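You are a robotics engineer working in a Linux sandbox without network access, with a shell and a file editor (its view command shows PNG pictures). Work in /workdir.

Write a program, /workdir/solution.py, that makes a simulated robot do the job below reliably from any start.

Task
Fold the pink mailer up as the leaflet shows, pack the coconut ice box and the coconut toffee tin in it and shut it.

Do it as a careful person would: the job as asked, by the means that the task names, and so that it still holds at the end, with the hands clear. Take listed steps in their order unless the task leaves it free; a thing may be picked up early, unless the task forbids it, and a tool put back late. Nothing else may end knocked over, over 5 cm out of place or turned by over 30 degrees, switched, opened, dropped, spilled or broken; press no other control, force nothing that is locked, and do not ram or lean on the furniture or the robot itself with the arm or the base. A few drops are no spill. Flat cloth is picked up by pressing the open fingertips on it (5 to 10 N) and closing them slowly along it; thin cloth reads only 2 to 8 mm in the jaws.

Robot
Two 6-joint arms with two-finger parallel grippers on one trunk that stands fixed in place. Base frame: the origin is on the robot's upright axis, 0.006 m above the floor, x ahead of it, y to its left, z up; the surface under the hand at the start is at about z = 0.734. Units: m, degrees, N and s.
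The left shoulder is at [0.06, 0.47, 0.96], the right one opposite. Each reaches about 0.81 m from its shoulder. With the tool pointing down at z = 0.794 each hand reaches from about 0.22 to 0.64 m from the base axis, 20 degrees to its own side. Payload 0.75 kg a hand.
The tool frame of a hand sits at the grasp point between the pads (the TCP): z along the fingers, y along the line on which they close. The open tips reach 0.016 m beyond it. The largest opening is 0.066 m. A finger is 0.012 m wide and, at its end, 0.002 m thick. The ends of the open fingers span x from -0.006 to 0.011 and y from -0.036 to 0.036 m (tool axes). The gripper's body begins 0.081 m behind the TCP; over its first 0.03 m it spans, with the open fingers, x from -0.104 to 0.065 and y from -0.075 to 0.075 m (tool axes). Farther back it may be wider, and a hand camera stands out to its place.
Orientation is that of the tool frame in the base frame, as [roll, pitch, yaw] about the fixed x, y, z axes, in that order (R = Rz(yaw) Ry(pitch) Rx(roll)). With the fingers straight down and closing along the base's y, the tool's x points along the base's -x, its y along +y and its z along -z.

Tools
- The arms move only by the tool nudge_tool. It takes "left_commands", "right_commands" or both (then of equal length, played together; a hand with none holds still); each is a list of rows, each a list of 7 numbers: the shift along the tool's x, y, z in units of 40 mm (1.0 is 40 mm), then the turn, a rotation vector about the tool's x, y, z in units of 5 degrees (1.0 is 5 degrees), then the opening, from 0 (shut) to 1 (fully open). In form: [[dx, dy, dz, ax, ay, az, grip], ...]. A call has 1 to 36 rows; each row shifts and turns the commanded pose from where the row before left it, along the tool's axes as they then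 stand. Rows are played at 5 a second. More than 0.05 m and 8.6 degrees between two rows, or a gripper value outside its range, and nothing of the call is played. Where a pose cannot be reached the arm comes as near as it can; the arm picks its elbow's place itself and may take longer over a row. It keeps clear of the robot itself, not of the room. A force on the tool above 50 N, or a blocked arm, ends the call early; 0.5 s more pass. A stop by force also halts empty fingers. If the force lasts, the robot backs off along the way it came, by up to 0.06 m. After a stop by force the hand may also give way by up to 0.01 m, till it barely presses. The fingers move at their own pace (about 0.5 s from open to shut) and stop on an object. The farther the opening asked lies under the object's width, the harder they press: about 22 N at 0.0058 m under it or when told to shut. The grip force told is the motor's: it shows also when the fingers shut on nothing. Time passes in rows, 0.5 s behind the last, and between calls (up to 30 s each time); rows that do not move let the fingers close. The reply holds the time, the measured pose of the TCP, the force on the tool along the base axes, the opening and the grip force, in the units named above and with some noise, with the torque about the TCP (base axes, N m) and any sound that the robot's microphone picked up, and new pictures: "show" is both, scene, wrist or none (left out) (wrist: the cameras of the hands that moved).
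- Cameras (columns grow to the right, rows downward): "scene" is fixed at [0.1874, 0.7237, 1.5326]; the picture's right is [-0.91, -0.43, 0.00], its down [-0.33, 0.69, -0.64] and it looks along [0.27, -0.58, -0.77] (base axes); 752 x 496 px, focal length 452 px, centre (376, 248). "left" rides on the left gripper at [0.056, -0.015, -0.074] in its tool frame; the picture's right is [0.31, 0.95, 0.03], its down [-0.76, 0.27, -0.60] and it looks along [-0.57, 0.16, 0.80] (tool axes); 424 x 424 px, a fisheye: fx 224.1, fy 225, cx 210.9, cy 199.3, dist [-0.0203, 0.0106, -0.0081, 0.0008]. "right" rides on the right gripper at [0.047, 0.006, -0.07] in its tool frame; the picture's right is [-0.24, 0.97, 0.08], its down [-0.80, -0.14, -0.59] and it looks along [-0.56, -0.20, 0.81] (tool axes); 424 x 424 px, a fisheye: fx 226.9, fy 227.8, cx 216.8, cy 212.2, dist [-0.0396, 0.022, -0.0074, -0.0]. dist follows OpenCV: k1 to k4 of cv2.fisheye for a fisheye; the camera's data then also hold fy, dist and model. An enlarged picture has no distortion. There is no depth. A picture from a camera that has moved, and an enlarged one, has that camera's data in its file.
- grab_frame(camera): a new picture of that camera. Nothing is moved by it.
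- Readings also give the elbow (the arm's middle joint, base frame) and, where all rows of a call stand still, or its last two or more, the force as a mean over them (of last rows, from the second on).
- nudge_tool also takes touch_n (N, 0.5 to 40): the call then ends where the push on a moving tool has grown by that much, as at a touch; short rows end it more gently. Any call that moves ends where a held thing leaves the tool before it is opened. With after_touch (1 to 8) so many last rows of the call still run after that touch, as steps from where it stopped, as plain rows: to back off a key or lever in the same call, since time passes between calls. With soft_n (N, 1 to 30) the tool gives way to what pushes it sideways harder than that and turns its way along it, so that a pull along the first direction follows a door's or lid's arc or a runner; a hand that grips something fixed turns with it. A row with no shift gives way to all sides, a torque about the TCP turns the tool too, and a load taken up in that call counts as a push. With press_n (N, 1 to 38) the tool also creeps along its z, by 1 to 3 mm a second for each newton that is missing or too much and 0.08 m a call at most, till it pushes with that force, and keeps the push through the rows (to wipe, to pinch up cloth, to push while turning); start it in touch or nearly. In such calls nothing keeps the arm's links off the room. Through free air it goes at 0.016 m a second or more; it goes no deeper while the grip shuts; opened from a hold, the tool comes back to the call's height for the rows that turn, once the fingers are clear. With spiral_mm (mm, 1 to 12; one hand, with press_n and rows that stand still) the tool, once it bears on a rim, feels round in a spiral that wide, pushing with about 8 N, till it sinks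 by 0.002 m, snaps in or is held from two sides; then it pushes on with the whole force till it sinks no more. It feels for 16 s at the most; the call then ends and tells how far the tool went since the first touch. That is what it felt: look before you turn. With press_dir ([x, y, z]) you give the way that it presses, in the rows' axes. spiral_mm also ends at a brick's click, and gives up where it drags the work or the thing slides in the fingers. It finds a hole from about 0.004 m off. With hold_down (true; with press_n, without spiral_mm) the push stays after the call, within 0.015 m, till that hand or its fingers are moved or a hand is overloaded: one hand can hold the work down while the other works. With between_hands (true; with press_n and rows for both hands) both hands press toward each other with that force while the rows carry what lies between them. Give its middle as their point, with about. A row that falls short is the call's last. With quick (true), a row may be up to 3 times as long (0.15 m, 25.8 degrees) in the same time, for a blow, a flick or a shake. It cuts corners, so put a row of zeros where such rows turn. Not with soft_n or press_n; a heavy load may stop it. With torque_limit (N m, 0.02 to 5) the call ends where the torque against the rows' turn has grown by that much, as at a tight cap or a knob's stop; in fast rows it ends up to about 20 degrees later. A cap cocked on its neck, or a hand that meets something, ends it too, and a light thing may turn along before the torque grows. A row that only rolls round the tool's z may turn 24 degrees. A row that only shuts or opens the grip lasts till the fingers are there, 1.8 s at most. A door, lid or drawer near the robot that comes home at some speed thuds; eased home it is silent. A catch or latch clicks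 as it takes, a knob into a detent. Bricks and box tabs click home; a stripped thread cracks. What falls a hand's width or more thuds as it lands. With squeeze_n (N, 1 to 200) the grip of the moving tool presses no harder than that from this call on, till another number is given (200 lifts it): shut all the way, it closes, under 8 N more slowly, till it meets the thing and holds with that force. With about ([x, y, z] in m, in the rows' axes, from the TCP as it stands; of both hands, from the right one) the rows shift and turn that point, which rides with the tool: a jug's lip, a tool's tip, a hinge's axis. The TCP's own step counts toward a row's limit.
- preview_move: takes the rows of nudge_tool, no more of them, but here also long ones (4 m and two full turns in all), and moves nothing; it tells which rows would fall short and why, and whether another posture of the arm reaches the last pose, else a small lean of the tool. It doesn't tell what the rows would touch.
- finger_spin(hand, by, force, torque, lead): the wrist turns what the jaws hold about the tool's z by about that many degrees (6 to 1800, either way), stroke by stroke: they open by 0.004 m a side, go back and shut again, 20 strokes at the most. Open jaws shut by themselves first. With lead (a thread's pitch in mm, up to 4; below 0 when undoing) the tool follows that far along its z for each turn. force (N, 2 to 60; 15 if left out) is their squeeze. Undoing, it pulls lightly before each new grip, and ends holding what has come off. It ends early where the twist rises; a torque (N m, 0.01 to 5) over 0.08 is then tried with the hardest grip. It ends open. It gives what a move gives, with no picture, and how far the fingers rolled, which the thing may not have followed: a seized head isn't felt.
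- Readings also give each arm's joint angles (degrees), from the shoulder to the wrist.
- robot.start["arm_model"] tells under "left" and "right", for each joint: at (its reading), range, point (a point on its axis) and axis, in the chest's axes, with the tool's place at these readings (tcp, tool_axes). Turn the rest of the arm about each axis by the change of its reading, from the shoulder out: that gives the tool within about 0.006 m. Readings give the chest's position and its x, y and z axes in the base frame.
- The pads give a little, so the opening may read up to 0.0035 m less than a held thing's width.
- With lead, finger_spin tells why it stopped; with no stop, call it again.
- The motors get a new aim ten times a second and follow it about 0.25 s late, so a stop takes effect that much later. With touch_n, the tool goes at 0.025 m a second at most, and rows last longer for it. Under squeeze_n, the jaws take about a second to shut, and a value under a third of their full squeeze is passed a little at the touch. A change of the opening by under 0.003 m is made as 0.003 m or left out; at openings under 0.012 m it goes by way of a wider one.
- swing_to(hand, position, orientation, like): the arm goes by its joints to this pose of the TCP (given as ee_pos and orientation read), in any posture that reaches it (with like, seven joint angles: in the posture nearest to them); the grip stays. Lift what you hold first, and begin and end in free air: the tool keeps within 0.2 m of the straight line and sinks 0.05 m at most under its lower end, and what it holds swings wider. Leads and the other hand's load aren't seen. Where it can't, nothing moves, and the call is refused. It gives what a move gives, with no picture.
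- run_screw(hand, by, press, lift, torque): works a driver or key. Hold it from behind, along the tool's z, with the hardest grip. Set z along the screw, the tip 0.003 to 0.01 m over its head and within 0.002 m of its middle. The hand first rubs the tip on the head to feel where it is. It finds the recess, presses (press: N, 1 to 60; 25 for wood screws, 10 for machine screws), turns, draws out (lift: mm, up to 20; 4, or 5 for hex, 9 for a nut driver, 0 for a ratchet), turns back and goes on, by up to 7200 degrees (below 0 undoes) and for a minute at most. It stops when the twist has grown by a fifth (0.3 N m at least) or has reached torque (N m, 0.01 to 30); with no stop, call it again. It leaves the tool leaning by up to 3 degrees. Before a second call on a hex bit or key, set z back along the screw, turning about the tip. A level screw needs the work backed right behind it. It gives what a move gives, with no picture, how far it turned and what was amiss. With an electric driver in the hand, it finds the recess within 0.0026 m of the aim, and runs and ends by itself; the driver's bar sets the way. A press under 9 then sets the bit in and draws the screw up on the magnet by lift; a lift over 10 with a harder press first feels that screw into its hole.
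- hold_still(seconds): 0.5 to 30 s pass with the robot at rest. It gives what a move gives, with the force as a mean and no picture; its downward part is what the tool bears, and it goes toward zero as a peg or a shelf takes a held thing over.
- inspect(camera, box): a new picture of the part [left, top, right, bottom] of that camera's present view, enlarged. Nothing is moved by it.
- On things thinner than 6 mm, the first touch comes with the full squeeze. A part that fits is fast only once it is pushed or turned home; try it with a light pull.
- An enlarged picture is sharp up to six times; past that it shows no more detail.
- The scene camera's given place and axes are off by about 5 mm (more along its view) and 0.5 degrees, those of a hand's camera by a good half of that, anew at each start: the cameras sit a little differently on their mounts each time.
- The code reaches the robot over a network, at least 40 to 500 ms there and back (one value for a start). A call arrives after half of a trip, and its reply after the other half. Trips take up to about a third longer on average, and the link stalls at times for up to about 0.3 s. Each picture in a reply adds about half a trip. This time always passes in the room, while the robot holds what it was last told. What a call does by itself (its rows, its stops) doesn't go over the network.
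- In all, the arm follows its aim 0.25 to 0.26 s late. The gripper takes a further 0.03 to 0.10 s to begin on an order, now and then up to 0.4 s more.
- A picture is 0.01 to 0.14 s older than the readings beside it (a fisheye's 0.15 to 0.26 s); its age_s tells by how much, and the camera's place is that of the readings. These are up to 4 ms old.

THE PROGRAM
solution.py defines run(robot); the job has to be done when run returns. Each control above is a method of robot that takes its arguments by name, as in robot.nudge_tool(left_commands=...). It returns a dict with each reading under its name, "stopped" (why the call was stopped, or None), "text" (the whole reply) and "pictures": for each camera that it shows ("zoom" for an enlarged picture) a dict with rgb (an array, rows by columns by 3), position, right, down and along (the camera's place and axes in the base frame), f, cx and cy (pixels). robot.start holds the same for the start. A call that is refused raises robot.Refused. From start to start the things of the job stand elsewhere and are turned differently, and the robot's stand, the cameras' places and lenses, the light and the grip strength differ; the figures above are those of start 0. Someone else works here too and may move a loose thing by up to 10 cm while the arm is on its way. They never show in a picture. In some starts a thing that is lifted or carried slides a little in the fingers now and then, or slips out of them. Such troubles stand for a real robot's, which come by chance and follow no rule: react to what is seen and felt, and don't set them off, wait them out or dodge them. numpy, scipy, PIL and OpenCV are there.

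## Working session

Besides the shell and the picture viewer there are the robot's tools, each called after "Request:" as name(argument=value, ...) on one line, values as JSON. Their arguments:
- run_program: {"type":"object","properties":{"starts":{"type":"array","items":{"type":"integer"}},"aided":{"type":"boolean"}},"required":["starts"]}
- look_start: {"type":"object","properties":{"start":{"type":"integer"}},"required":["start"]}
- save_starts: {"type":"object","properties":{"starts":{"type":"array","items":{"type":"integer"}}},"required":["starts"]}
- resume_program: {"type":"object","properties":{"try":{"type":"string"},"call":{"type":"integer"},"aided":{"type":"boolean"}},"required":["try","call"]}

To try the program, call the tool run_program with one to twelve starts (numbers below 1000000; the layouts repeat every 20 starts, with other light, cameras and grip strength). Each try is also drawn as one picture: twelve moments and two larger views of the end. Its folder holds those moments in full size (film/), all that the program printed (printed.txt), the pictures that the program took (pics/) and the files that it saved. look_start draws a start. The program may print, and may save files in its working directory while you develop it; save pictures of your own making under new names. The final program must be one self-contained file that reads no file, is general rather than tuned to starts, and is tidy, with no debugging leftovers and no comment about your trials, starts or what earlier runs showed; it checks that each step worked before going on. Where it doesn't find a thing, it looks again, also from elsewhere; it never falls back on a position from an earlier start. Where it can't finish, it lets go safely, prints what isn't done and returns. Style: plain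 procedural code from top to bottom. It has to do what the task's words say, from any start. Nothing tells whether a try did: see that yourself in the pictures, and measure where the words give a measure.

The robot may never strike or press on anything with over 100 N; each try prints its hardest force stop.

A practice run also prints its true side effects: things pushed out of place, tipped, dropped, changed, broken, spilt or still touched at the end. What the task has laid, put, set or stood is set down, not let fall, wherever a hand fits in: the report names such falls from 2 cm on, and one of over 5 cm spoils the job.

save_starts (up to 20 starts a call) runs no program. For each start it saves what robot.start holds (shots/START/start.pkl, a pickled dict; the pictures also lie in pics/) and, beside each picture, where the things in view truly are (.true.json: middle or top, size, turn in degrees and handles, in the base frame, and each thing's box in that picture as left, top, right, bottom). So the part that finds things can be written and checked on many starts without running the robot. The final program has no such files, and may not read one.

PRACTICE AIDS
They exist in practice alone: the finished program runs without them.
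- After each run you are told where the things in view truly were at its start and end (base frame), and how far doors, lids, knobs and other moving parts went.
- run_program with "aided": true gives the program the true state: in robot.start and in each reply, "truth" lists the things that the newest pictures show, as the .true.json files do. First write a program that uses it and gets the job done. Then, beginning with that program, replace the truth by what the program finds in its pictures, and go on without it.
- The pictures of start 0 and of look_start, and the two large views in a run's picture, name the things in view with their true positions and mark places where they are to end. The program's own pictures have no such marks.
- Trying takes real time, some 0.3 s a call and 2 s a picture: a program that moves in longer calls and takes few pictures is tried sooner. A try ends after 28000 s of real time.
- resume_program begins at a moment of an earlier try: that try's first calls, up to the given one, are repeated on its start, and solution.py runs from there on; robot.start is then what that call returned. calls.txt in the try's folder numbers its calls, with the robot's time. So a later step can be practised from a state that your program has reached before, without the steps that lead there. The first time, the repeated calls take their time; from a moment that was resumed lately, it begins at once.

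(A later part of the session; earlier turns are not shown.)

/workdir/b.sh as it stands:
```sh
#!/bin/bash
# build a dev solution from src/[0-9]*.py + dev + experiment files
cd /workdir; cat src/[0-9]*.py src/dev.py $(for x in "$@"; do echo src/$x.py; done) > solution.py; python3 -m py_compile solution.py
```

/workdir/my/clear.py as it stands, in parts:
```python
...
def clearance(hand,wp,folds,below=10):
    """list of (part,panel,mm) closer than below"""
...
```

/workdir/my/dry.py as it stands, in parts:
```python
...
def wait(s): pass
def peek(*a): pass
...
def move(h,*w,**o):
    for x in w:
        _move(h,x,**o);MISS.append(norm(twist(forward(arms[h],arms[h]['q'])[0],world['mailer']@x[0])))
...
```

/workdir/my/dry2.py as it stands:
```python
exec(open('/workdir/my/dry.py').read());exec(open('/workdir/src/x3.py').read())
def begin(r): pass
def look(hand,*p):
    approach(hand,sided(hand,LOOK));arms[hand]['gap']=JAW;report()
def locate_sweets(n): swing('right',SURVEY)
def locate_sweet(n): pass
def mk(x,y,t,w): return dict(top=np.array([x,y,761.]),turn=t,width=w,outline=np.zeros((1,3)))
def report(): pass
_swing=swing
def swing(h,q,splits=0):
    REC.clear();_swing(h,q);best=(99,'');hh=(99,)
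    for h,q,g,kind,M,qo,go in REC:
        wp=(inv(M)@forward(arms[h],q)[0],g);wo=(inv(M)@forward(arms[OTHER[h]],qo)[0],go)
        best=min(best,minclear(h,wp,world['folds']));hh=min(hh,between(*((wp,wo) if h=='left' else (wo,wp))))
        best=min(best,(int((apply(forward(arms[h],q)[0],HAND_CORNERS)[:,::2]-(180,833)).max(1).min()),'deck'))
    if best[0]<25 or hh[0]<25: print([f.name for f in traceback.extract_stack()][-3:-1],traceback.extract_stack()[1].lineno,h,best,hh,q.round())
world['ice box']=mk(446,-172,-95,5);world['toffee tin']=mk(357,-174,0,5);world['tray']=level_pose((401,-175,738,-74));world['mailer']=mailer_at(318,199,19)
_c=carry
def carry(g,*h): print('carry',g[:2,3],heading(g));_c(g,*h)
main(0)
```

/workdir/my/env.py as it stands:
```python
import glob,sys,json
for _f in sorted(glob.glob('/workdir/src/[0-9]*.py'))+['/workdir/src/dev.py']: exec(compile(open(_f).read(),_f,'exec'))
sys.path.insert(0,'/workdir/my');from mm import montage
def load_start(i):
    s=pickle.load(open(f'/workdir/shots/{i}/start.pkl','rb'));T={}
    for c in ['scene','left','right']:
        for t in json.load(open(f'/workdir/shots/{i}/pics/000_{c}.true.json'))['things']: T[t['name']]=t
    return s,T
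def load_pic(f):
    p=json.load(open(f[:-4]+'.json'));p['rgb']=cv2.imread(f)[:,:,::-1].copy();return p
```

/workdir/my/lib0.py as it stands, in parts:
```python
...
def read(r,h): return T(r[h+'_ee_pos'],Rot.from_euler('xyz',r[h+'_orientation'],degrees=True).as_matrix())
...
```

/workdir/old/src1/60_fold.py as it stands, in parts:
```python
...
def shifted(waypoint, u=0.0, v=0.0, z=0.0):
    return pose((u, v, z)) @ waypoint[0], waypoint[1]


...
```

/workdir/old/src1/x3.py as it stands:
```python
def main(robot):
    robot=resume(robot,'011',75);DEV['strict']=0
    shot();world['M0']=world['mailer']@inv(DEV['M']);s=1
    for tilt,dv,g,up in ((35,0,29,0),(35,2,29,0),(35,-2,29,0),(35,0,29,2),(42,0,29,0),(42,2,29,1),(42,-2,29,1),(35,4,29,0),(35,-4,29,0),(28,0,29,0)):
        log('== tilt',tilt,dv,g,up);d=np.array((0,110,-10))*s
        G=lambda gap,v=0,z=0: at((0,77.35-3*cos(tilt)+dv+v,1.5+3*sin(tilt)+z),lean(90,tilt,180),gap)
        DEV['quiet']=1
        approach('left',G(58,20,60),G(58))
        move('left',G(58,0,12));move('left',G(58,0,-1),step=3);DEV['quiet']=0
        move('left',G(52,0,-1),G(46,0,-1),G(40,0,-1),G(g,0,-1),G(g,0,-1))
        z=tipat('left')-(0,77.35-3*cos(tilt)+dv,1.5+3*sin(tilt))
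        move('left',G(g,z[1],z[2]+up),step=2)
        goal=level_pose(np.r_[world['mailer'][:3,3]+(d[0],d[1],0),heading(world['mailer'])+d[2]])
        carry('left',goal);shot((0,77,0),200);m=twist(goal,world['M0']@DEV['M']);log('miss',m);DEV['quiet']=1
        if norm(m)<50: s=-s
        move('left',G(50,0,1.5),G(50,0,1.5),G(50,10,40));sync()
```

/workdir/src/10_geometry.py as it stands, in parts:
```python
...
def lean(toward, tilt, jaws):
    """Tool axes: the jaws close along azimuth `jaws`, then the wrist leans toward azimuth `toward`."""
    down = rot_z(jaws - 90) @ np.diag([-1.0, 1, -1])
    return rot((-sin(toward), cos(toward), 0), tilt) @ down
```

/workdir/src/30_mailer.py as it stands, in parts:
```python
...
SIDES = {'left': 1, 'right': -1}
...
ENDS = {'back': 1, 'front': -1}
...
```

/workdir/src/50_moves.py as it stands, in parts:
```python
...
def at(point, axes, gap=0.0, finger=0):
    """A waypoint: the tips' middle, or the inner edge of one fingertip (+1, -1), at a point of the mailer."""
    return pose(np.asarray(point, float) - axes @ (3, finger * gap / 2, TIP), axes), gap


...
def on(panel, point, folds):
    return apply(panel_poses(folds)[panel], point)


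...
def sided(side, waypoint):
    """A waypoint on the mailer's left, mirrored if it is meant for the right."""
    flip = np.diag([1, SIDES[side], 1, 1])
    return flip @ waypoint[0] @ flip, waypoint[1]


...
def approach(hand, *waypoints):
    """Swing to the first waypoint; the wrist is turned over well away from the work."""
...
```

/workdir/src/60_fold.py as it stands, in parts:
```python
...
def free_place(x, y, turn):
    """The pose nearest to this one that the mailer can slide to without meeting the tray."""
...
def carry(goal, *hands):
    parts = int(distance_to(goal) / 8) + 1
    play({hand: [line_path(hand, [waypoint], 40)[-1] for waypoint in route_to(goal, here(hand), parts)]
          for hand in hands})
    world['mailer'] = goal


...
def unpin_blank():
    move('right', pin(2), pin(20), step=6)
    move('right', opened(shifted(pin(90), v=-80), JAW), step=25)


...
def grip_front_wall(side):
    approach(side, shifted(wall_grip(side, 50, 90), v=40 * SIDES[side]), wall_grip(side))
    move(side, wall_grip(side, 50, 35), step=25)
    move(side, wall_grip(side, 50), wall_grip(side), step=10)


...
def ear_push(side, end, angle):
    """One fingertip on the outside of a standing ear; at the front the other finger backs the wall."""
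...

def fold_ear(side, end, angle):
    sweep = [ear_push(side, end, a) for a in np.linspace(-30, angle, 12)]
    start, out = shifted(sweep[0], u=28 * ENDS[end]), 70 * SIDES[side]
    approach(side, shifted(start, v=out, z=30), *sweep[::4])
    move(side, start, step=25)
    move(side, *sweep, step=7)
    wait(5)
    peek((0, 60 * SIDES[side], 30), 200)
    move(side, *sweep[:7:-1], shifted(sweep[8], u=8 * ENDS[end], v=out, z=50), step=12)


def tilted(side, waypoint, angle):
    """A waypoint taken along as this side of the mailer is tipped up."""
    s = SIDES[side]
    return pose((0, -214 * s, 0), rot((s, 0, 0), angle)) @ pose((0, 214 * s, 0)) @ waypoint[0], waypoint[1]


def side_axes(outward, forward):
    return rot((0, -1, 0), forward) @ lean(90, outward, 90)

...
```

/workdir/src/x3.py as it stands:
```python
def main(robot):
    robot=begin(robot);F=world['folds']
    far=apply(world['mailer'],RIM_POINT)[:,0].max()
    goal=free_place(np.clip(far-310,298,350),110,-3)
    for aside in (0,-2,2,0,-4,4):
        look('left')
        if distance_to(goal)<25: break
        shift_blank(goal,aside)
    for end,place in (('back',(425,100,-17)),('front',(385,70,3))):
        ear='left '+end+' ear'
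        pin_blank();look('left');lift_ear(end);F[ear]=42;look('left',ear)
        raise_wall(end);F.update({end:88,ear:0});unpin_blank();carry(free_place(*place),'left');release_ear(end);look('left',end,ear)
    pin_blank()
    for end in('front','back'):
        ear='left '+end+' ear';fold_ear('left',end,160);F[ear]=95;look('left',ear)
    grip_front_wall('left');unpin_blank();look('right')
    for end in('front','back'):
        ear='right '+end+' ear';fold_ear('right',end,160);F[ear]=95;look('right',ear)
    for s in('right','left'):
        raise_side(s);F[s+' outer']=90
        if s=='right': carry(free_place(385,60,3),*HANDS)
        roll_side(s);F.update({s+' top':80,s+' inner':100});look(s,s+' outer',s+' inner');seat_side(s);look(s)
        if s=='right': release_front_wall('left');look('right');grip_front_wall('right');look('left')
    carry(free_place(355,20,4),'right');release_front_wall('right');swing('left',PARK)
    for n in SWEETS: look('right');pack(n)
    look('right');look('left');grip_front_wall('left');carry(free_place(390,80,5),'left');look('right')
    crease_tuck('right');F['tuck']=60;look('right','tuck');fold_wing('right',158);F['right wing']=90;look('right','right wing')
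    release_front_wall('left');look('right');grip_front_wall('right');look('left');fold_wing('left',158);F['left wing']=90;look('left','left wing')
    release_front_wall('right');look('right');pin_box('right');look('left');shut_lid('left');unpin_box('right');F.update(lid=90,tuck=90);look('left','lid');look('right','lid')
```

```bash
cd /workdir && cat > my/t.py <<'E'
exec(open('/workdir/my/dry.py').read())
for az,tilt,u,v in ((110,57,88,118),(110,50,72,123),(115,50,72,123),(120,50,72,123),(120,45,70,123),(125,45,70,123),(130,40,70,123),(150,35,70,123),(180,35,70,123)):
    print(az,tilt,u,v)
    for a in (-30,0,45,90,130,165):
        f={'back':88,'front':88,'left front ear':95,'left back ear':a}
        wp=at(on('left back ear',(u,v,-3),f),lean(az,tilt,az-180))
        print('   ',a,clearance('left',wp,f,12))
E
python3 my/t.py
```

```text
110 57 88 118
    -30 f+1/LBE:-5 f-1/LBE:-4
    0 f+1/LBE:-6 f-1/LBE:-5
    45 f+1/LBE:-2 f-1/LBE:-1
    90 f+1/LBE:2 f-1/LBE:2
    130 f+1/LFE:8 f-1/LFE:8 f+1/LBE:1 f-1/LBE:2
    165 f+1/back:6 f-1/back:7 f+1/lid:4 f+1/LBE:-0 f-1/LBE:1 f+1/LW:5 f-1/LW:11 body/LW:10
110 50 72 123
    -30 f+1/LBE:-5 f-1/LBE:-5 body/LW:4
    0 f+1/LBE:-6 f-1/LBE:-5 f+1/LO:10 f-1/LO:11
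    45 f+1/LBE:-3 f-1/LBE:-0 f+1/LO:10 f-1/LO:12
    90 f+1/floor:11 f+1/LFE:10 f-1/LFE:12 f+1/LBE:1 f-1/LBE:2 f+1/LO:11
    130 f+1/floor:10 f+1/LFE:-0 f-1/LFE:0 f+1/LBE:1 f-1/LBE:1
    165 f+1/floor:10 f-1/floor:12 f+1/back:4 f-1/back:7 f+1/lid:4 body/lid:7 f+1/LFE:10 f-1/LFE:10 f+1/LBE:-1 f-1/LBE:1 f+1/LW:6 body/LW:7
115 50 72 123
    -30 f+1/LBE:-5 f-1/LBE:-4 body/LW:3
    0 f+1/LBE:-6 f-1/LBE:-5 f+1/LO:9 f-1/LO:11
    45 f+1/LBE:-3 f-1/LBE:-1 f+1/LO:11
    90 f+1/floor:11 f+1/LFE:9 f-1/LFE:12 f+1/LBE:1 f-1/LBE:2 f+1/LO:11
    130 f+1/floor:11 f+1/LFE:-3 f-1/LFE:-2 f+1/LBE:1 f-1/LBE:2
    165 f+1/floor:10 f-1/floor:11 f+1/back:6 f-1/back:9 f+1/lid:6 body/lid:9 f+1/LFE:8 f-1/LFE:6 f+1/LBE:-1 f-1/LBE:1 f+1/LW:8 body/LW:10
120 50 72 123
    -30 f+1/LBE:-4 f-1/LBE:-3 body/LW:3
    0 f+1/LBE:-6 f-1/LBE:-5 f+1/LO:10 f-1/LO:11
    45 f+1/LBE:-4 f-1/LBE:-2 f+1/LO:10 f-1/LO:12
    90 f+1/floor:11 f+1/LFE:9 f-1/LFE:11 f+1/LBE:1 f-1/LBE:1 f+1/LO:11
    130 f+1/floor:11 f+1/LFE:-5 f-1/LFE:-4 f+1/LBE:2 f-1/LBE:2
    165 f+1/floor:10 f-1/floor:11 f+1/back:7 f-1/back:9 f+1/lid:8 body/lid:11 f+1/LFE:10 f-1/LFE:1 body/LFE:9 f+1/LBE:-0 f-1/LBE:1 f+1/LW:10 body/LW:12
120 45 70 123
    -30 f+1/LBE:-5 f-1/LBE:-3 body/LW:-4
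    0 f+1/LBE:-7 f-1/LBE:-5 f+1/LO:8 f-1/LO:9 body/LW:7
    45 f+1/LBE:-5 f-1/LBE:-2 f+1/LO:9 f-1/LO:10
    90 f+1/floor:9 f-1/floor:10 f+1/LFE:7 f-1/LFE:10 f+1/LBE:0 f-1/LBE:2 f+1/LO:9 f-1/LO:10
    130 f+1/floor:9 f-1/floor:10 f+1/LFE:-3 f-1/LFE:-5 f+1/LBE:1 f-1/LBE:2
    165 f+1/floor:8 f-1/floor:10 f+1/back:6 f-1/back:8 f+1/lid:6 body/lid:7 f-1/LFE:1 body/LFE:9 f+1/LBE:-1 f-1/LBE:1 f+1/LW:10 body/LW:10
125 45 70 123
    -30 f+1/LBE:-4 f-1/LBE:-3 body/LW:-5
    0 f+1/LBE:-7 f-1/LBE:-5 f+1/LO:8 f-1/LO:9 body/LW:8
    45 f+1/LBE:-5 f-1/LBE:-3 f+1/LO:9 f-1/LO:10
    90 f+1/floor:9 f-1/floor:10 f+1/LFE:7 f-1/LFE:10 f+1/LBE:0 f-1/LBE:1 f+1/LO:9 f-1/LO:10
    130 f+1/floor:9 f-1/floor:10 f+1/LFE:-2 f-1/LFE:-7 f+1/LBE:1 f-1/LBE:2
    165 f+1/floor:9 f-1/floor:10 f+1/back:7 f-1/back:8 f+1/lid:7 body/lid:8 f-1/LFE:-4 body/LFE:4 f+1/LBE:-0 f-1/LBE:1 f+1/LW:11 body/LW:12
130 40 70 123
    -30 f+1/LBE:-5 f-1/LBE:-3 f+1/LW:9 body/LW:-13
    0 f+1/LBE:-7 f-1/LBE:-5 f+1/LO:8 f-1/LO:9 body/LW:0
    45 f+1/LBE:-7 f-1/LBE:-4 f+1/LO:9 f-1/LO:10
    90 f+1/floor:9 f-1/floor:11 f+1/LFE:6 f-1/LFE:8 f+1/LBE:-1 f-1/LBE:1 f+1/LO:10 f-1/LO:10
    130 f+1/floor:9 f-1/floor:10 f+1/LFE:2 f-1/LFE:-10 f+1/LBE:1 f-1/LBE:3
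    165 f+1/floor:9 f-1/floor:10 body/front:10 f+1/back:6 f-1/back:9 f+1/lid:7 body/lid:5 f-1/LFE:-7 body/LFE:3 f+1/LBE:-0 f-1/LBE:1 body/LW:11
150 35 70 123
    -30 f+1/LBE:-5 f-1/LBE:-3 f+1/LW:-3 body/LW:-15
    0 f+1/LBE:-7 f-1/LBE:-3 f+1/LO:9 f-1/LO:9 body/LW:-6
    45 f+1/LBE:-8 f-1/LBE:-5 f+1/LO:9 f-1/LO:10 body/LW:10
    90 f+1/floor:10 f-1/floor:10 f+1/LFE:1 f-1/LFE:2 f+1/LBE:-4 f-1/LBE:-1 f+1/LO:10 f-1/LO:10
    130 f+1/floor:9 f-1/floor:10 f-1/front:4 body/front:9 f+1/LFE:7 f-1/LFE:-14 body/LFE:11 f+1/LBE:0 f-1/LBE:1
    165 f+1/floor:9 f-1/floor:10 body/front:-6 f+1/back:8 f-1/back:8 f+1/lid:10 body/lid:3 f-1/LFE:-1 body/LFE:-5 f+1/LBE:0 f-1/LBE:2
180 35 70 123
    -30 body/lid:2 body/LFE:5 f+1/LBE:-7 f-1/LBE:-4 f+1/LW:-10 f-1/LW:11 body/LW:-15
    0 body/LFE:8 f+1/LBE:-5 f-1/LBE:-3 f+1/LO:9 f-1/LO:10 f+1/LW:7 body/LW:-6
    45 body/front:5 f-1/LFE:12 body/LFE:6 f+1/LBE:-8 f-1/LBE:-4 f+1/LO:10 f-1/LO:11
    90 f+1/floor:9 f-1/floor:11 f-1/front:0 f+1/LFE:-4 f-1/LFE:-15 f+1/LBE:-8 f-1/LBE:-4 f+1/LO:10 f-1/LO:11
    130 f+1/floor:10 f-1/floor:10 f-1/front:6 body/front:10 eye/front:9 f+1/LFE:2 f-1/LFE:-1 body/LFE:11 eye/LFE:7 f+1/LBE:-3 f-1/LBE:0
    165 f+1/floor:9 f-1/floor:10 body/front:-2 f+1/back:12 f-1/back:10 body/lid:9 body/LFE:12 eye/LFE:3 f+1/LBE:1 f-1/LBE:2
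```

```bash
cd /workdir && cat > my/t.py <<'E'
exec(open('/workdir/my/dry.py').read())
for az,tilt,u,v in ((110,57,72,123),(115,54,72,123)):
    print(az,tilt,u,v)
    for a in (-30,0,45,90,130,165):
        f={'back':88,'front':88,'left front ear':-5,'left back ear':a}
        wp=at(on('left back ear',(u,v,-3),f),lean(az,tilt,az-180))
        print('   ',a,clearance('left',wp,f,12))
for a in (-30,0,45,70,90,110,130,145,165):
    f={'back':88,'front':88,'left front ear':a,'left back ear':95}
    print('   ',a,clearance('left',ear_push('left','front',a),f,12))
E
python3 my/t.py
```

```text
110 57 72 123
    -30 f+1/LBE:-5 f-1/LBE:-4 body/LI:5 body/table:6
    0 f+1/LBE:-6 f-1/LBE:-4 f+1/LO:10 f-1/LO:11 body/LI:11 body/table:7
    45 f+1/LBE:-2 f-1/LBE:-1 f+1/LO:10 body/LI:3 body/table:8
    90 f+1/floor:11 f+1/LBE:1 f-1/LBE:2 f+1/LO:11 body/LI:4 body/table:8
    130 f+1/floor:11 body/LFE:8 f+1/LBE:1 f-1/LBE:2 body/LT:8 body/LI:3 body/table:8
    165 f+1/floor:10 f+1/back:6 f-1/back:8 f+1/lid:6 body/lid:11 cam/LFE:1 f+1/LBE:-0 f-1/LBE:1 body/LO:3 body/LT:3 body/LI:3 f+1/LW:7 body/LW:11 body/table:7
115 54 72 123
    -30 f+1/LBE:-5 f-1/LBE:-4 body/LI:7 body/LW:10
    0 f+1/LBE:-6 f-1/LBE:-5 f+1/LO:10 f-1/LO:11 body/LI:10
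    45 f+1/LBE:-3 f-1/LBE:-1 f+1/LO:10 body/LI:8
    90 f+1/floor:11 f+1/LBE:1 f-1/LBE:2 f+1/LO:11 body/LI:8
    130 f+1/floor:11 body/LFE:2 f+1/LBE:1 f-1/LBE:2 body/LO:12 body/LT:8 body/LI:8
    165 f+1/floor:10 f-1/floor:12 f+1/back:7 f-1/back:9 f+1/lid:7 body/lid:12 cam/LFE:3 f+1/LBE:-0 f-1/LBE:1 body/LO:7 body/LT:7 body/LI:7 f+1/LW:8 body/LW:12
    -30 f+1/LFE:-2 f-1/LFE:-5
    0 f+1/LFE:-2 f-1/LFE:10
    45 f+1/LFE:-3
    70 f-1/front:11 f+1/LFE:-2 f-1/LFE:11
    90 f-1/front:10 f+1/LFE:-1 f-1/LFE:10
    110 f-1/front:4 f+1/LFE:0 f-1/LFE:4 f+1/LBE:11
    130 f-1/front:-2 f+1/LFE:1 f-1/LFE:-1
    145 f-1/front:-2 f+1/LFE:1 f-1/LFE:-2
    165 f+1/front:11 f-1/front:-2 f+1/LFE:1 f-1/LFE:-2
```

```bash
cd /workdir && python3 - <<'E'
s=open('src/60_fold.py').read()
old=s[s.index("def fold_ear("):s.index("def tilted(")]
new='''def fold_ear(side, end, angle):
    sweep = [ear_push(side, end, a) for a in np.linspace(-30, angle, 12)]
    start, out = shifted(sweep[0], u=28 * ENDS[end]), 70 * SIDES[side]
    approach(side, shifted(start, v=out, z=30), *sweep[::4])
    move(side, start, step=25)
    move(side, *sweep, step=7)
    wait(5)
    peek((0, 60 * SIDES[side], 30), 200)
    if end == 'front':
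        move(side, *sweep[:7:-1], shifted(sweep[8], u=-8, v=out, z=50), step=12)
    else:
        top = sided(side, at((30, 65, 57), lean(110, 57, -70)))     # pressing here draws the wall upright again
        move(side, *sweep[:6:-1], shifted(sweep[7], u=-5, v=8 * SIDES[side], z=55), shifted(top, z=28), step=12)
        move(side, top, top, top, step=6)
        peek((0, 60 * SIDES[side], 30), 200)
        move(side, shifted(top, z=15), shifted(top, u=-50, v=out, z=40))


'''
s=s.replace(old,new);open('src/60_fold.py','w').write(s)
s=open('src/x3.py').read()
s=s.replace("('front',(385,70,3))","('front',(392,70,5))").replace("fold_ear('left',end,160)","fold_ear('left',end,160+8*(end=='back'))").replace("fold_ear('right',end,160)","fold_ear('right',end,160+8*(end=='back'))")
s=s.replace("grip_front_wall('left');unpin_blank();look('right')","grip_front_wall('left');unpin_blank();carry(free_place(385,70,4),'left');look('right')")
open('src/x3.py','w').write(s)
E
cat > my/t.py <<'E'
exec(open('/workdir/my/dry.py').read())
top = at((30, 65, 57), lean(110, 57, -70))
for b,z in ((70,28),(70,15),(90,5),(90,0)):
    f={'back':b,'front':88,'left front ear':95,'left back ear':92}
    print(b,z,clearance('left',shifted(top,z=z),f,14))
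E
python3 my/t.py; python3 my/dry2.py
```

```text
70 28 
70 15 f+1/LBE:9 f-1/LBE:5
90 5 f+1/LBE:5 f-1/LBE:-1 f+1/LW:14
90 0 f+1/LBE:1 f-1/LBE:-5 f+1/LW:14
carry [298. 110.] -3.0
carry [425. 132.] -17.000000000000004
carry [382. 134.] 5.0
['fold_ear', 'approach'] 15 left (21, 'deck') (99,) [ -4.  20. 155. -92. -55.   6.]
['look', 'approach'] 15 left (24, 'f+1/LW:24') (99,) [  5. -18. 105. -92. -53.  23.]
carry [385. 134.] 4.0
carry [385.  60.] 3.0
['look', 'approach'] 22 right (25, 'cam/tuck:25') (22, 'eye', 'body') [ 57.  11. 106.  -7.  37.  13.]
['look', 'approach'] 22 left (24, 'cam/tuck:24') (23, 'body', 'eye') [ 49.  -6. 127.  -6.  33.  11.]
carry [355.  20.] 4.0
carry [390.  80.] 5.0
```

```bash
cd /workdir && ./b.sh xc x3 && echo ok
```

```text
ok
```

Request:
run_program(starts=[1,11,2,9], aided=true)

```text
start 1: the program ran to its end; ended at 747 s after 455 calls; force stops 1, the hardest at 54 N; side effects: gift lid is still touched; gift flap is still touched; picture: runs/034_start1/film.png
truly, at the start (base frame, m): pink mailer middle [0.305, 0.019, 0.741], turned -109.0 degrees; coconut ice box middle [0.367, -0.392, 0.753], turned -161.0 degrees; pink mailer inside top [0.309, 0.018, 0.743], turned -109.0 degrees; coconut toffee tin middle [0.418, -0.315, 0.753], turned 25.0 degrees; pink mailer back wall middle [0.389, -0.009, 0.741], turned to -0.0 degrees (shut 90.0, open 0.0); pink mailer left back ear middle [0.421, 0.091, 0.741], turned to 0.0 degrees (shut 90.0, open 0.0); pink mailer left outer wall middle [0.342, 0.128, 0.741], turned to -0.0 degrees (shut 90.0, open 0.0); pink mailer left wall top middle [0.353, 0.161, 0.741], turned to 0.0 degrees (shut 90.0, open 0.0); pink mailer front wall middle [0.222, 0.047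, 0.741], turned to 0.0 degrees (shut 90.0, open 0.0); pink mailer lid middle [0.47, -0.037, 0.741], turned to -0.0 degrees (shut 90.0, open 0.0); pink mailer right back ear middle [0.354, -0.108, 0.741], turned to 0.0 degrees (shut 90.0, open 0.0); pink mailer left lid wing middle [0.501, 0.053, 0.741], turned to 0.0 degrees (shut 90.0, open 0.0); pink mailer left front ear middle [0.257, 0.147, 0.741], turned to -0.0 degrees (shut 90.0, open 0.0); pink mailer right outer wall middle [0.268, -0.09, 0.741], turned to -0.0 degrees (shut 90.0, open 0.0); pink mailer left inner wall middle [0.364, 0.194, 0.741], turned to 0.0 degrees (shut 90.0, open 0.0); pink mailer right lid wing middle [0.44, -0.127, 0.741], turned to 0.0 degrees (shut 90.0, open 0.0)
truly, at the end (base frame, m): pink mailer middle [0.354, 0.115, 0.741], turned -79.0 degrees; coconut ice box middle [0.35, 0.145, 0.752], turned 21.0 degrees; pink mailer inside top [0.358, 0.116, 0.743], turned -79.0 degrees; coconut toffee tin middle [0.376, 0.098, 0.752], turned 43.0 degrees; pink mailer right inner wall middle [0.37, 0.029, 0.803], turned to 90.0 degrees (shut 90.0, open 0.0); pink mailer right wall top middle [0.376, -0.001, 0.798], turned to 29.8 degrees (shut 90.0, open 0.0); pink mailer right lid wing middle [0.381, 0.056, 0.847], turned to 113.6 degrees (shut 90.0, open 0.0); pink mailer lid middle [0.389, 0.122, 0.855], turned to 23.0 degrees (shut 90.0, open 0.0); pink mailer tuck flap middle [0.352, 0.115, 0.928], turned to 13.7 degrees (shut 90.0, open 0.0); pink mailer right outer wall middle [0.373, 0.016, 0.768], turned to 56.8 degrees (shut 90.0, open 0.0); pink mailer right back ear middle [0.402, 0.059, 0.772], turned to 128.8 degrees (shut 90.0, open 0.0); pink mailer right front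 ear middle [0.329, 0.045, 0.772], turned to 128.5 degrees (shut 90.0, open 0.0); pink mailer left lid wing middle [0.354, 0.19, 0.846], turned to 86.7 degrees (shut 90.0, open 0.0); pink mailer back wall middle [0.409, 0.126, 0.773], turned to 89.6 degrees (shut 90.0, open 0.0); pink mailer front wall middle [0.298, 0.104, 0.772], turned to 89.1 degrees (shut 90.0, open 0.0); pink mailer left front ear middle [0.306, 0.19, 0.772], turned to 83.7 degrees (shut 90.0, open 0.0)
truly, parts that move: pink mailer back wall turns from 90 (shut) to 0 (open) degrees: -0 at the start, -0.8 to 146.8 on the way, 89.6 at the end; pink mailer left back ear turns from 90 (shut) to 0 (open) degrees: 0 at the start, -36 to 154.2 on the way, 89.7 at the end; pink mailer left outer wall turns from 90 (shut) to 0 (open) degrees: -0 at the start, -0 to 5 on the way, 0.1 at the end; pink mailer left wall top turns from 90 (shut) to 0 (open) degrees: 0 at the start, 0 to 2.3 on the way, 0.8 at the end; pink mailer front wall turns from 90 (shut) to 0 (open) degrees: 0 at the start, 0 to 146.9 on the way, 89.1 at the end; pink mailer lid turns from 90 (shut) to 0 (open) degrees: -0 at the start, -1.4 to 23.3 on the way, 23 at the end; pink mailer right back ear turns from 90 (shut) to 0 (open) degrees: 0 at the start, -24.9 to 156.5 on the way, 128.8 at the end; pink mailer left lid wing turns from 90 (shut) to 0 (open) degrees: 0 at the start, 0 to 148.4 on the way, 86.7 at the end

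start 11: the program ran to its end; ended at 501 s after 254 calls; force stops 0; side effects: gift front is still touched; gift right side is still touched; gift right roll is still touched; gift right inner is still touched; picture: runs/034_start11/film.png
truly, at the start (base frame, m): pink mailer middle [0.398, 0.296, 0.748], turned -49.0 degrees; coconut ice box middle [0.517, -0.139, 0.76], turned 135.0 degrees; pink mailer inside top [0.401, 0.298, 0.749], turned -49.0 degrees; coconut toffee tin middle [0.466, -0.18, 0.759], turned -48.0 degrees; pink mailer back wall middle [0.464, 0.353, 0.748], turned to -0.0 degrees (shut 90.0, open 0.0); pink mailer left back ear middle [0.394, 0.432, 0.748], turned to 0.0 degrees (shut 90.0, open 0.0); pink mailer left outer wall middle [0.322, 0.382, 0.748], turned to -0.0 degrees (shut 90.0, open 0.0); pink mailer left wall top middle [0.299, 0.409, 0.748], turned to 0.0 degrees (shut 90.0, open 0.0); pink mailer lid middle [0.529, 0.41, 0.748], turned to -0.0 degrees (shut 90.0, open 0.0); pink mailer front wall middle [0.332, 0.238, 0.748], turned to 0.0 degrees (shut 90.0, open 0.0); pink mailer right back ear middle [0.532, 0.273, 0.748], turned to 0.0 degrees (shut 90.0, open 0.0); pink mailer left lid wing middle [0.467, 0.482, 0.748], turned to 0.0 degrees (shut 90.0, open 0.0); pink mailer left front ear middle [0.263, 0.318, 0.748], turned to -0.0 degrees (shut 90.0, open 0.0); pink mailer right outer wall middle [0.473, 0.209, 0.748], turned to -0.0 degrees (shut 90.0, open 0.0); pink mailer left inner wall middle [0.277, 0.435, 0.748], turned to 0.0 degrees (shut 90.0, open 0.0); pink mailer right lid wing middle [0.592, 0.338, 0.748], turned to 0.0 degrees (shut 90.0, open 0.0)
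truly, at the end (base frame, m): pink mailer middle [0.393, 0.063, 0.748], turned -85.0 degrees; coconut ice box middle [0.517, -0.139, 0.76], turned 135.0 degrees; pink mailer inside top [0.397, 0.064, 0.749], turned -85.0 degrees; coconut toffee tin middle [0.466, -0.18, 0.759], turned -48.0 degrees; pink mailer right wall top middle [0.4, -0.017, 0.814], turned to 32.5 degrees (shut 90.0, open 0.0); pink mailer right inner wall middle [0.398, 0.008, 0.796], turned to 97.6 degrees (shut 90.0, open 0.0); pink mailer left front ear middle [0.354, 0.138, 0.778], turned to 94.1 degrees (shut 90.0, open 0.0); pink mailer right outer wall middle [0.4, -0.019, 0.779], turned to 90.5 degrees (shut 90.0, open 0.0); pink mailer front wall middle [0.336, 0.058, 0.779], turned to 89.0 degrees (shut 90.0, open 0.0); pink mailer right front ear middle [0.368, -0.016, 0.778], turned to 96.6 degrees (shut 90.0, open 0.0); pink mailer right back ear middle [0.444, -0.011, 0.785], turned to 93.5 degrees (shut 90.0, open 0.0); pink mailer left outer wall middle [0.383, 0.178, 0.748], turned to 0.5 degrees (shut 90.0, open 0.0); pink mailer right lid wing middle [0.5, -0.023, 0.858], turned to 0.3 degrees (shut 90.0, open 0.0); pink mailer left back ear middle [0.43, 0.146, 0.785], turned to 91.4 degrees (shut 90.0, open 0.0); pink mailer back wall middle [0.461, 0.069, 0.777], turned to 68.9 degrees (shut 90.0, open 0.0); pink mailer lid middle [0.492, 0.072, 0.858], turned to -0.2 degrees (shut 90.0, open 0.0)
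truly, parts that move: pink mailer back wall turns from 90 (shut) to 0 (open) degrees: -0 at the start, -0.2 to 147.3 on the way, 68.9 at the end; pink mailer left back ear turns from 90 (shut) to 0 (open) degrees: 0 at the start, -37.1 to 155.7 on the way, 91.4 at the end; pink mailer left outer wall turns from 90 (shut) to 0 (open) degrees: -0 at the start, -0 to 5.1 on the way, 0.5 at the end; pink mailer left wall top turns from 90 (shut) to 0 (open) degrees: 0 at the start, 0 to 2.3 on the way, 1.2 at the end; pink mailer lid turns from 90 (shut) to 0 (open) degrees: -0 at the start, -0.2 to 0.3 on the way, -0.2 at the end; pink mailer front wall turns from 90 (shut) to 0 (open) degrees: 0 at the start, 0 to 147.6 on the way, 89 at the end; pink mailer right back ear turns from 90 (shut) to 0 (open) degrees: 0 at the start, -26.7 to 149.1 on the way, 93.5 at the end; pink mailer left lid wing turns from 90 (shut) to 0 (open) degrees: 0 at the start, 0 to 0 on the way, 0 at the end

start 2: the program ran to its end; ended at 887 s after 477 calls; force stops 0; side effects: none; picture: runs/034_start2/film.png
truly, at the start (base frame, m): pink mailer middle [0.4, 0.257, 0.747], turned -47.0 degrees; coconut ice box middle [0.564, 0.02, 0.759], turned 59.0 degrees; pink mailer inside top [0.403, 0.259, 0.748], turned -47.0 degrees; coconut toffee tin middle [0.608, -0.065, 0.76], turned -32.0 degrees; pink mailer left back ear middle [0.392, 0.393, 0.747], turned to 0.0 degrees (shut 90.0, open 0.0); pink mailer back wall middle [0.465, 0.317, 0.747], turned to -0.0 degrees (shut 90.0, open 0.0); pink mailer left outer wall middle [0.322, 0.341, 0.747], turned to -0.0 degrees (shut 90.0, open 0.0); pink mailer left lid wing middle [0.463, 0.446, 0.747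], turned to 0.0 degrees (shut 90.0, open 0.0); pink mailer lid middle [0.528, 0.376, 0.747], turned to -0.0 degrees (shut 90.0, open 0.0); pink mailer left wall top middle [0.298, 0.366, 0.747], turned to 0.0 degrees (shut 90.0, open 0.0); pink mailer left inner wall middle [0.275, 0.391, 0.747], turned to 0.0 degrees (shut 90.0, open 0.0); pink mailer right back ear middle [0.535, 0.239, 0.747], turned to 0.0 degrees (shut 90.0, open 0.0); pink mailer left front ear middle [0.265, 0.274, 0.747], turned to -0.0 degrees (shut 90.0, open 0.0); pink mailer front wall middle [0.336, 0.197, 0.747], turned to 0.0 degrees (shut 90.0, open 0.0); pink mailer right lid wing middle [0.593, 0.306, 0.747], turned to 0.0 degrees (shut 90.0, open 0.0); pink mailer right outer wall middle [0.479, 0.173, 0.747], turned to -0.0 degrees (shut 90.0, open 0.0)
truly, at the end (base frame, m): pink mailer middle [0.388, 0.082, 0.747], turned -79.0 degrees; coconut ice box middle [0.386, 0.107, 0.758], turned 20.0 degrees; pink mailer inside top [0.392, 0.083, 0.748], turned -79.0 degrees; coconut toffee tin middle [0.38, 0.05, 0.758], turned -84.0 degrees; pink mailer left lid wing middle [0.386, 0.154, 0.841], turned to 93.2 degrees (shut 90.0, open 0.0); pink mailer right lid wing middle [0.447, 0.001, 0.862], turned to -32.4 degrees (shut 90.0, open 0.0); pink mailer tuck flap middle [0.361, 0.077, 0.894], turned to 65.7 degrees (shut 90.0, open 0.0); pink mailer right inner wall middle [0.407, -0.011, 0.813], turned to 74.8 degrees (shut 90.0, open 0.0); pink mailer right wall top middle [0.412, -0.039, 0.799], turned to 34.3 degrees (shut 90.0, open 0.0); pink mailer left front ear middle [0.338, 0.16, 0.778], turned to 76.7 degrees (shut 90.0, open 0.0); pink mailer right front ear middle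 [0.372, -0.002, 0.778], turned to 90.6 degrees (shut 90.0, open 0.0); pink mailer lid middle [0.419, 0.089, 0.854], turned to 41.6 degrees (shut 90.0, open 0.0); pink mailer right outer wall middle [0.408, -0.019, 0.771], turned to 50.1 degrees (shut 90.0, open 0.0); pink mailer left back ear middle [0.407, 0.166, 0.78], turned to 93.6 degrees (shut 90.0, open 0.0); pink mailer left wall top middle [0.358, 0.229, 0.747], turned to 0.7 degrees (shut 90.0, open 0.0); pink mailer left outer wall middle [0.365, 0.195, 0.747], turned to 0.1 degrees (shut 90.0, open 0.0)
truly, parts that move: pink mailer left back ear turns from 90 (shut) to 0 (open) degrees: 0 at the start, -37.2 to 159.8 on the way, 93.6 at the end; pink mailer back wall turns from 90 (shut) to 0 (open) degrees: -0 at the start, -0.2 to 147.7 on the way, 86.6 at the end; pink mailer left outer wall turns from 90 (shut) to 0 (open) degrees: -0 at the start, -0 to 5.6 on the way, 0.1 at the end; pink mailer left lid wing turns from 90 (shut) to 0 (open) degrees: 0 at the start, 0 to 158.6 on the way, 93.2 at the end; pink mailer lid turns from 90 (shut) to 0 (open) degrees: -0 at the start, -0.4 to 73.7 on the way, 41.6 at the end; pink mailer left wall top turns from 90 (shut) to 0 (open) degrees: 0 at the start, 0 to 2.5 on the way, 0.7 at the end; pink mailer left inner wall turns from 90 (shut) to 0 (open) degrees: 0 at the start, 0 to 2.2 on the way, 0.9 at the end; pink mailer right back ear turns from 90 (shut) to 0 (open) degrees: 0 at the start, -27.7 to 151.9 on the way, 89.6 at the end

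start 9: the program ran to its end; ended at 866 s after 468 calls; force stops 0; side effects: none; picture: runs/034_start9/film.png
truly, at the start (base frame, m): pink mailer middle [0.362, 0.153, 0.746], turned -83.0 degrees; coconut ice box middle [0.469, -0.195, 0.758], turned -132.0 degrees; pink mailer inside top [0.366, 0.153, 0.747], turned -83.0 degrees; coconut toffee tin middle [0.411, -0.145, 0.758], turned -154.0 degrees; pink mailer left outer wall middle [0.349, 0.267, 0.746], turned to -0.0 degrees (shut 90.0, open 0.0); pink mailer left back ear middle [0.436, 0.267, 0.746], turned to 0.0 degrees (shut 90.0, open 0.0); pink mailer left wall top middle [0.345, 0.301, 0.746], turned to 0.0 degrees (shut 90.0, open 0.0); pink mailer back wall middle [0.45, 0.163, 0.746], turned to -0.0 degrees (shut 90.0, open 0.0); black sweets tray middle [0.441, -0.159, 0.75], turned -154.0 degrees; pink mailer left inner wall middle [0.341, 0.335, 0.746], turned to 0.0 degrees (shut 90.0, open 0.0); pink mailer left front ear middle [0.264, 0.247, 0.746], turned to -0.0 degrees (shut 90.0, open 0.0); pink mailer left lid wing middle [0.525, 0.267, 0.746], turned to 0.0 degrees (shut 90.0, open 0.0); pink mailer front wall middle [0.275, 0.142, 0.746], turned to 0.0 degrees (shut 90.0, open 0.0); pink mailer lid middle [0.536, 0.173, 0.746], turned to -0.0 degrees (shut 90.0, open 0.0); pink mailer right inner wall middle [0.384, -0.03, 0.746], turned to 0.0 degrees (shut 90.0, open 0.0); pink mailer right back ear middle [0.461, 0.058, 0.746], turned to 0.0 degrees (shut 90.0, open 0.0)
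truly, at the end (base frame, m): pink mailer middle [0.41, 0.078, 0.746], turned -76.0 degrees; coconut ice box middle [0.404, 0.12, 0.758], turned 18.0 degrees; pink mailer inside top [0.414, 0.079, 0.747], turned -76.0 degrees; coconut toffee tin middle [0.417, 0.067, 0.757], turned 121.0 degrees; pink mailer right inner wall middle [0.434, -0.023, 0.811], turned to 72.4 degrees (shut 90.0, open 0.0); pink mailer left lid wing middle [0.448, 0.162, 0.866], turned to 89.5 degrees (shut 90.0, open 0.0); pink mailer right lid wing middle [0.488, 0.01, 0.866], turned to 56.6 degrees (shut 90.0, open 0.0); pink mailer right wall top middle [0.44, -0.048, 0.792], turned to 33.9 degrees (shut 90.0, open 0.0); pink mailer left front ear middle [0.356, 0.154, 0.777], turned to 76.7 degrees (shut 90.0, open 0.0); pink mailer right front ear middle [0.395, -0.005, 0.777], turned to 95.4 degrees (shut 90.0, open 0.0); pink mailer right outer wall middle [0.435, -0.025, 0.768], turned to 43.3 degrees (shut 90.0, open 0.0); pink mailer left back ear middle [0.428, 0.164, 0.78], turned to 91.1 degrees (shut 90.0, open 0.0); pink mailer right back ear middle [0.465, 0.009, 0.78], turned to 89.1 degrees (shut 90.0, open 0.0); pink mailer left wall top middle [0.374, 0.224, 0.746], turned to 0.6 degrees (shut 90.0, open 0.0); pink mailer left outer wall middle [0.383, 0.19, 0.746], turned to 0.0 degrees (shut 90.0, open 0.0); pink mailer left inner wall middle [0.366, 0.257, 0.747], turned to 0.7 degrees (shut 90.0, open 0.0)
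truly, parts that move: pink mailer left outer wall turns from 90 (shut) to 0 (open) degrees: -0 at the start, -0 to 13 on the way, 0 at the end; pink mailer left back ear turns from 90 (shut) to 0 (open) degrees: 0 at the start, -36.8 to 157.2 on the way, 91.1 at the end; pink mailer left wall top turns from 90 (shut) to 0 (open) degrees: 0 at the start, 0 to 2.1 on the way, 0.6 at the end; pink mailer back wall turns from 90 (shut) to 0 (open) degrees: -0 at the start, -0.2 to 145.5 on the way, 83.7 at the end; pink mailer left inner wall turns from 90 (shut) to 0 (open) degrees: 0 at the start, -0.1 to 1.8 on the way, 0.7 at the end; pink mailer left front ear turns from 90 (shut) to 0 (open) degrees: -0 at the start, -37.8 to 160.3 on the way, 76.7 at the end; pink mailer left lid wing turns from 90 (shut) to 0 (open) degrees: 0 at the start, 0 to 153.2 on the way, 89.5 at the end; pink mailer front wall turns from 90 (shut) to 0 (open) degrees: 0 at the start, 0 to 147.2 on the way, 86.5 at the end
```

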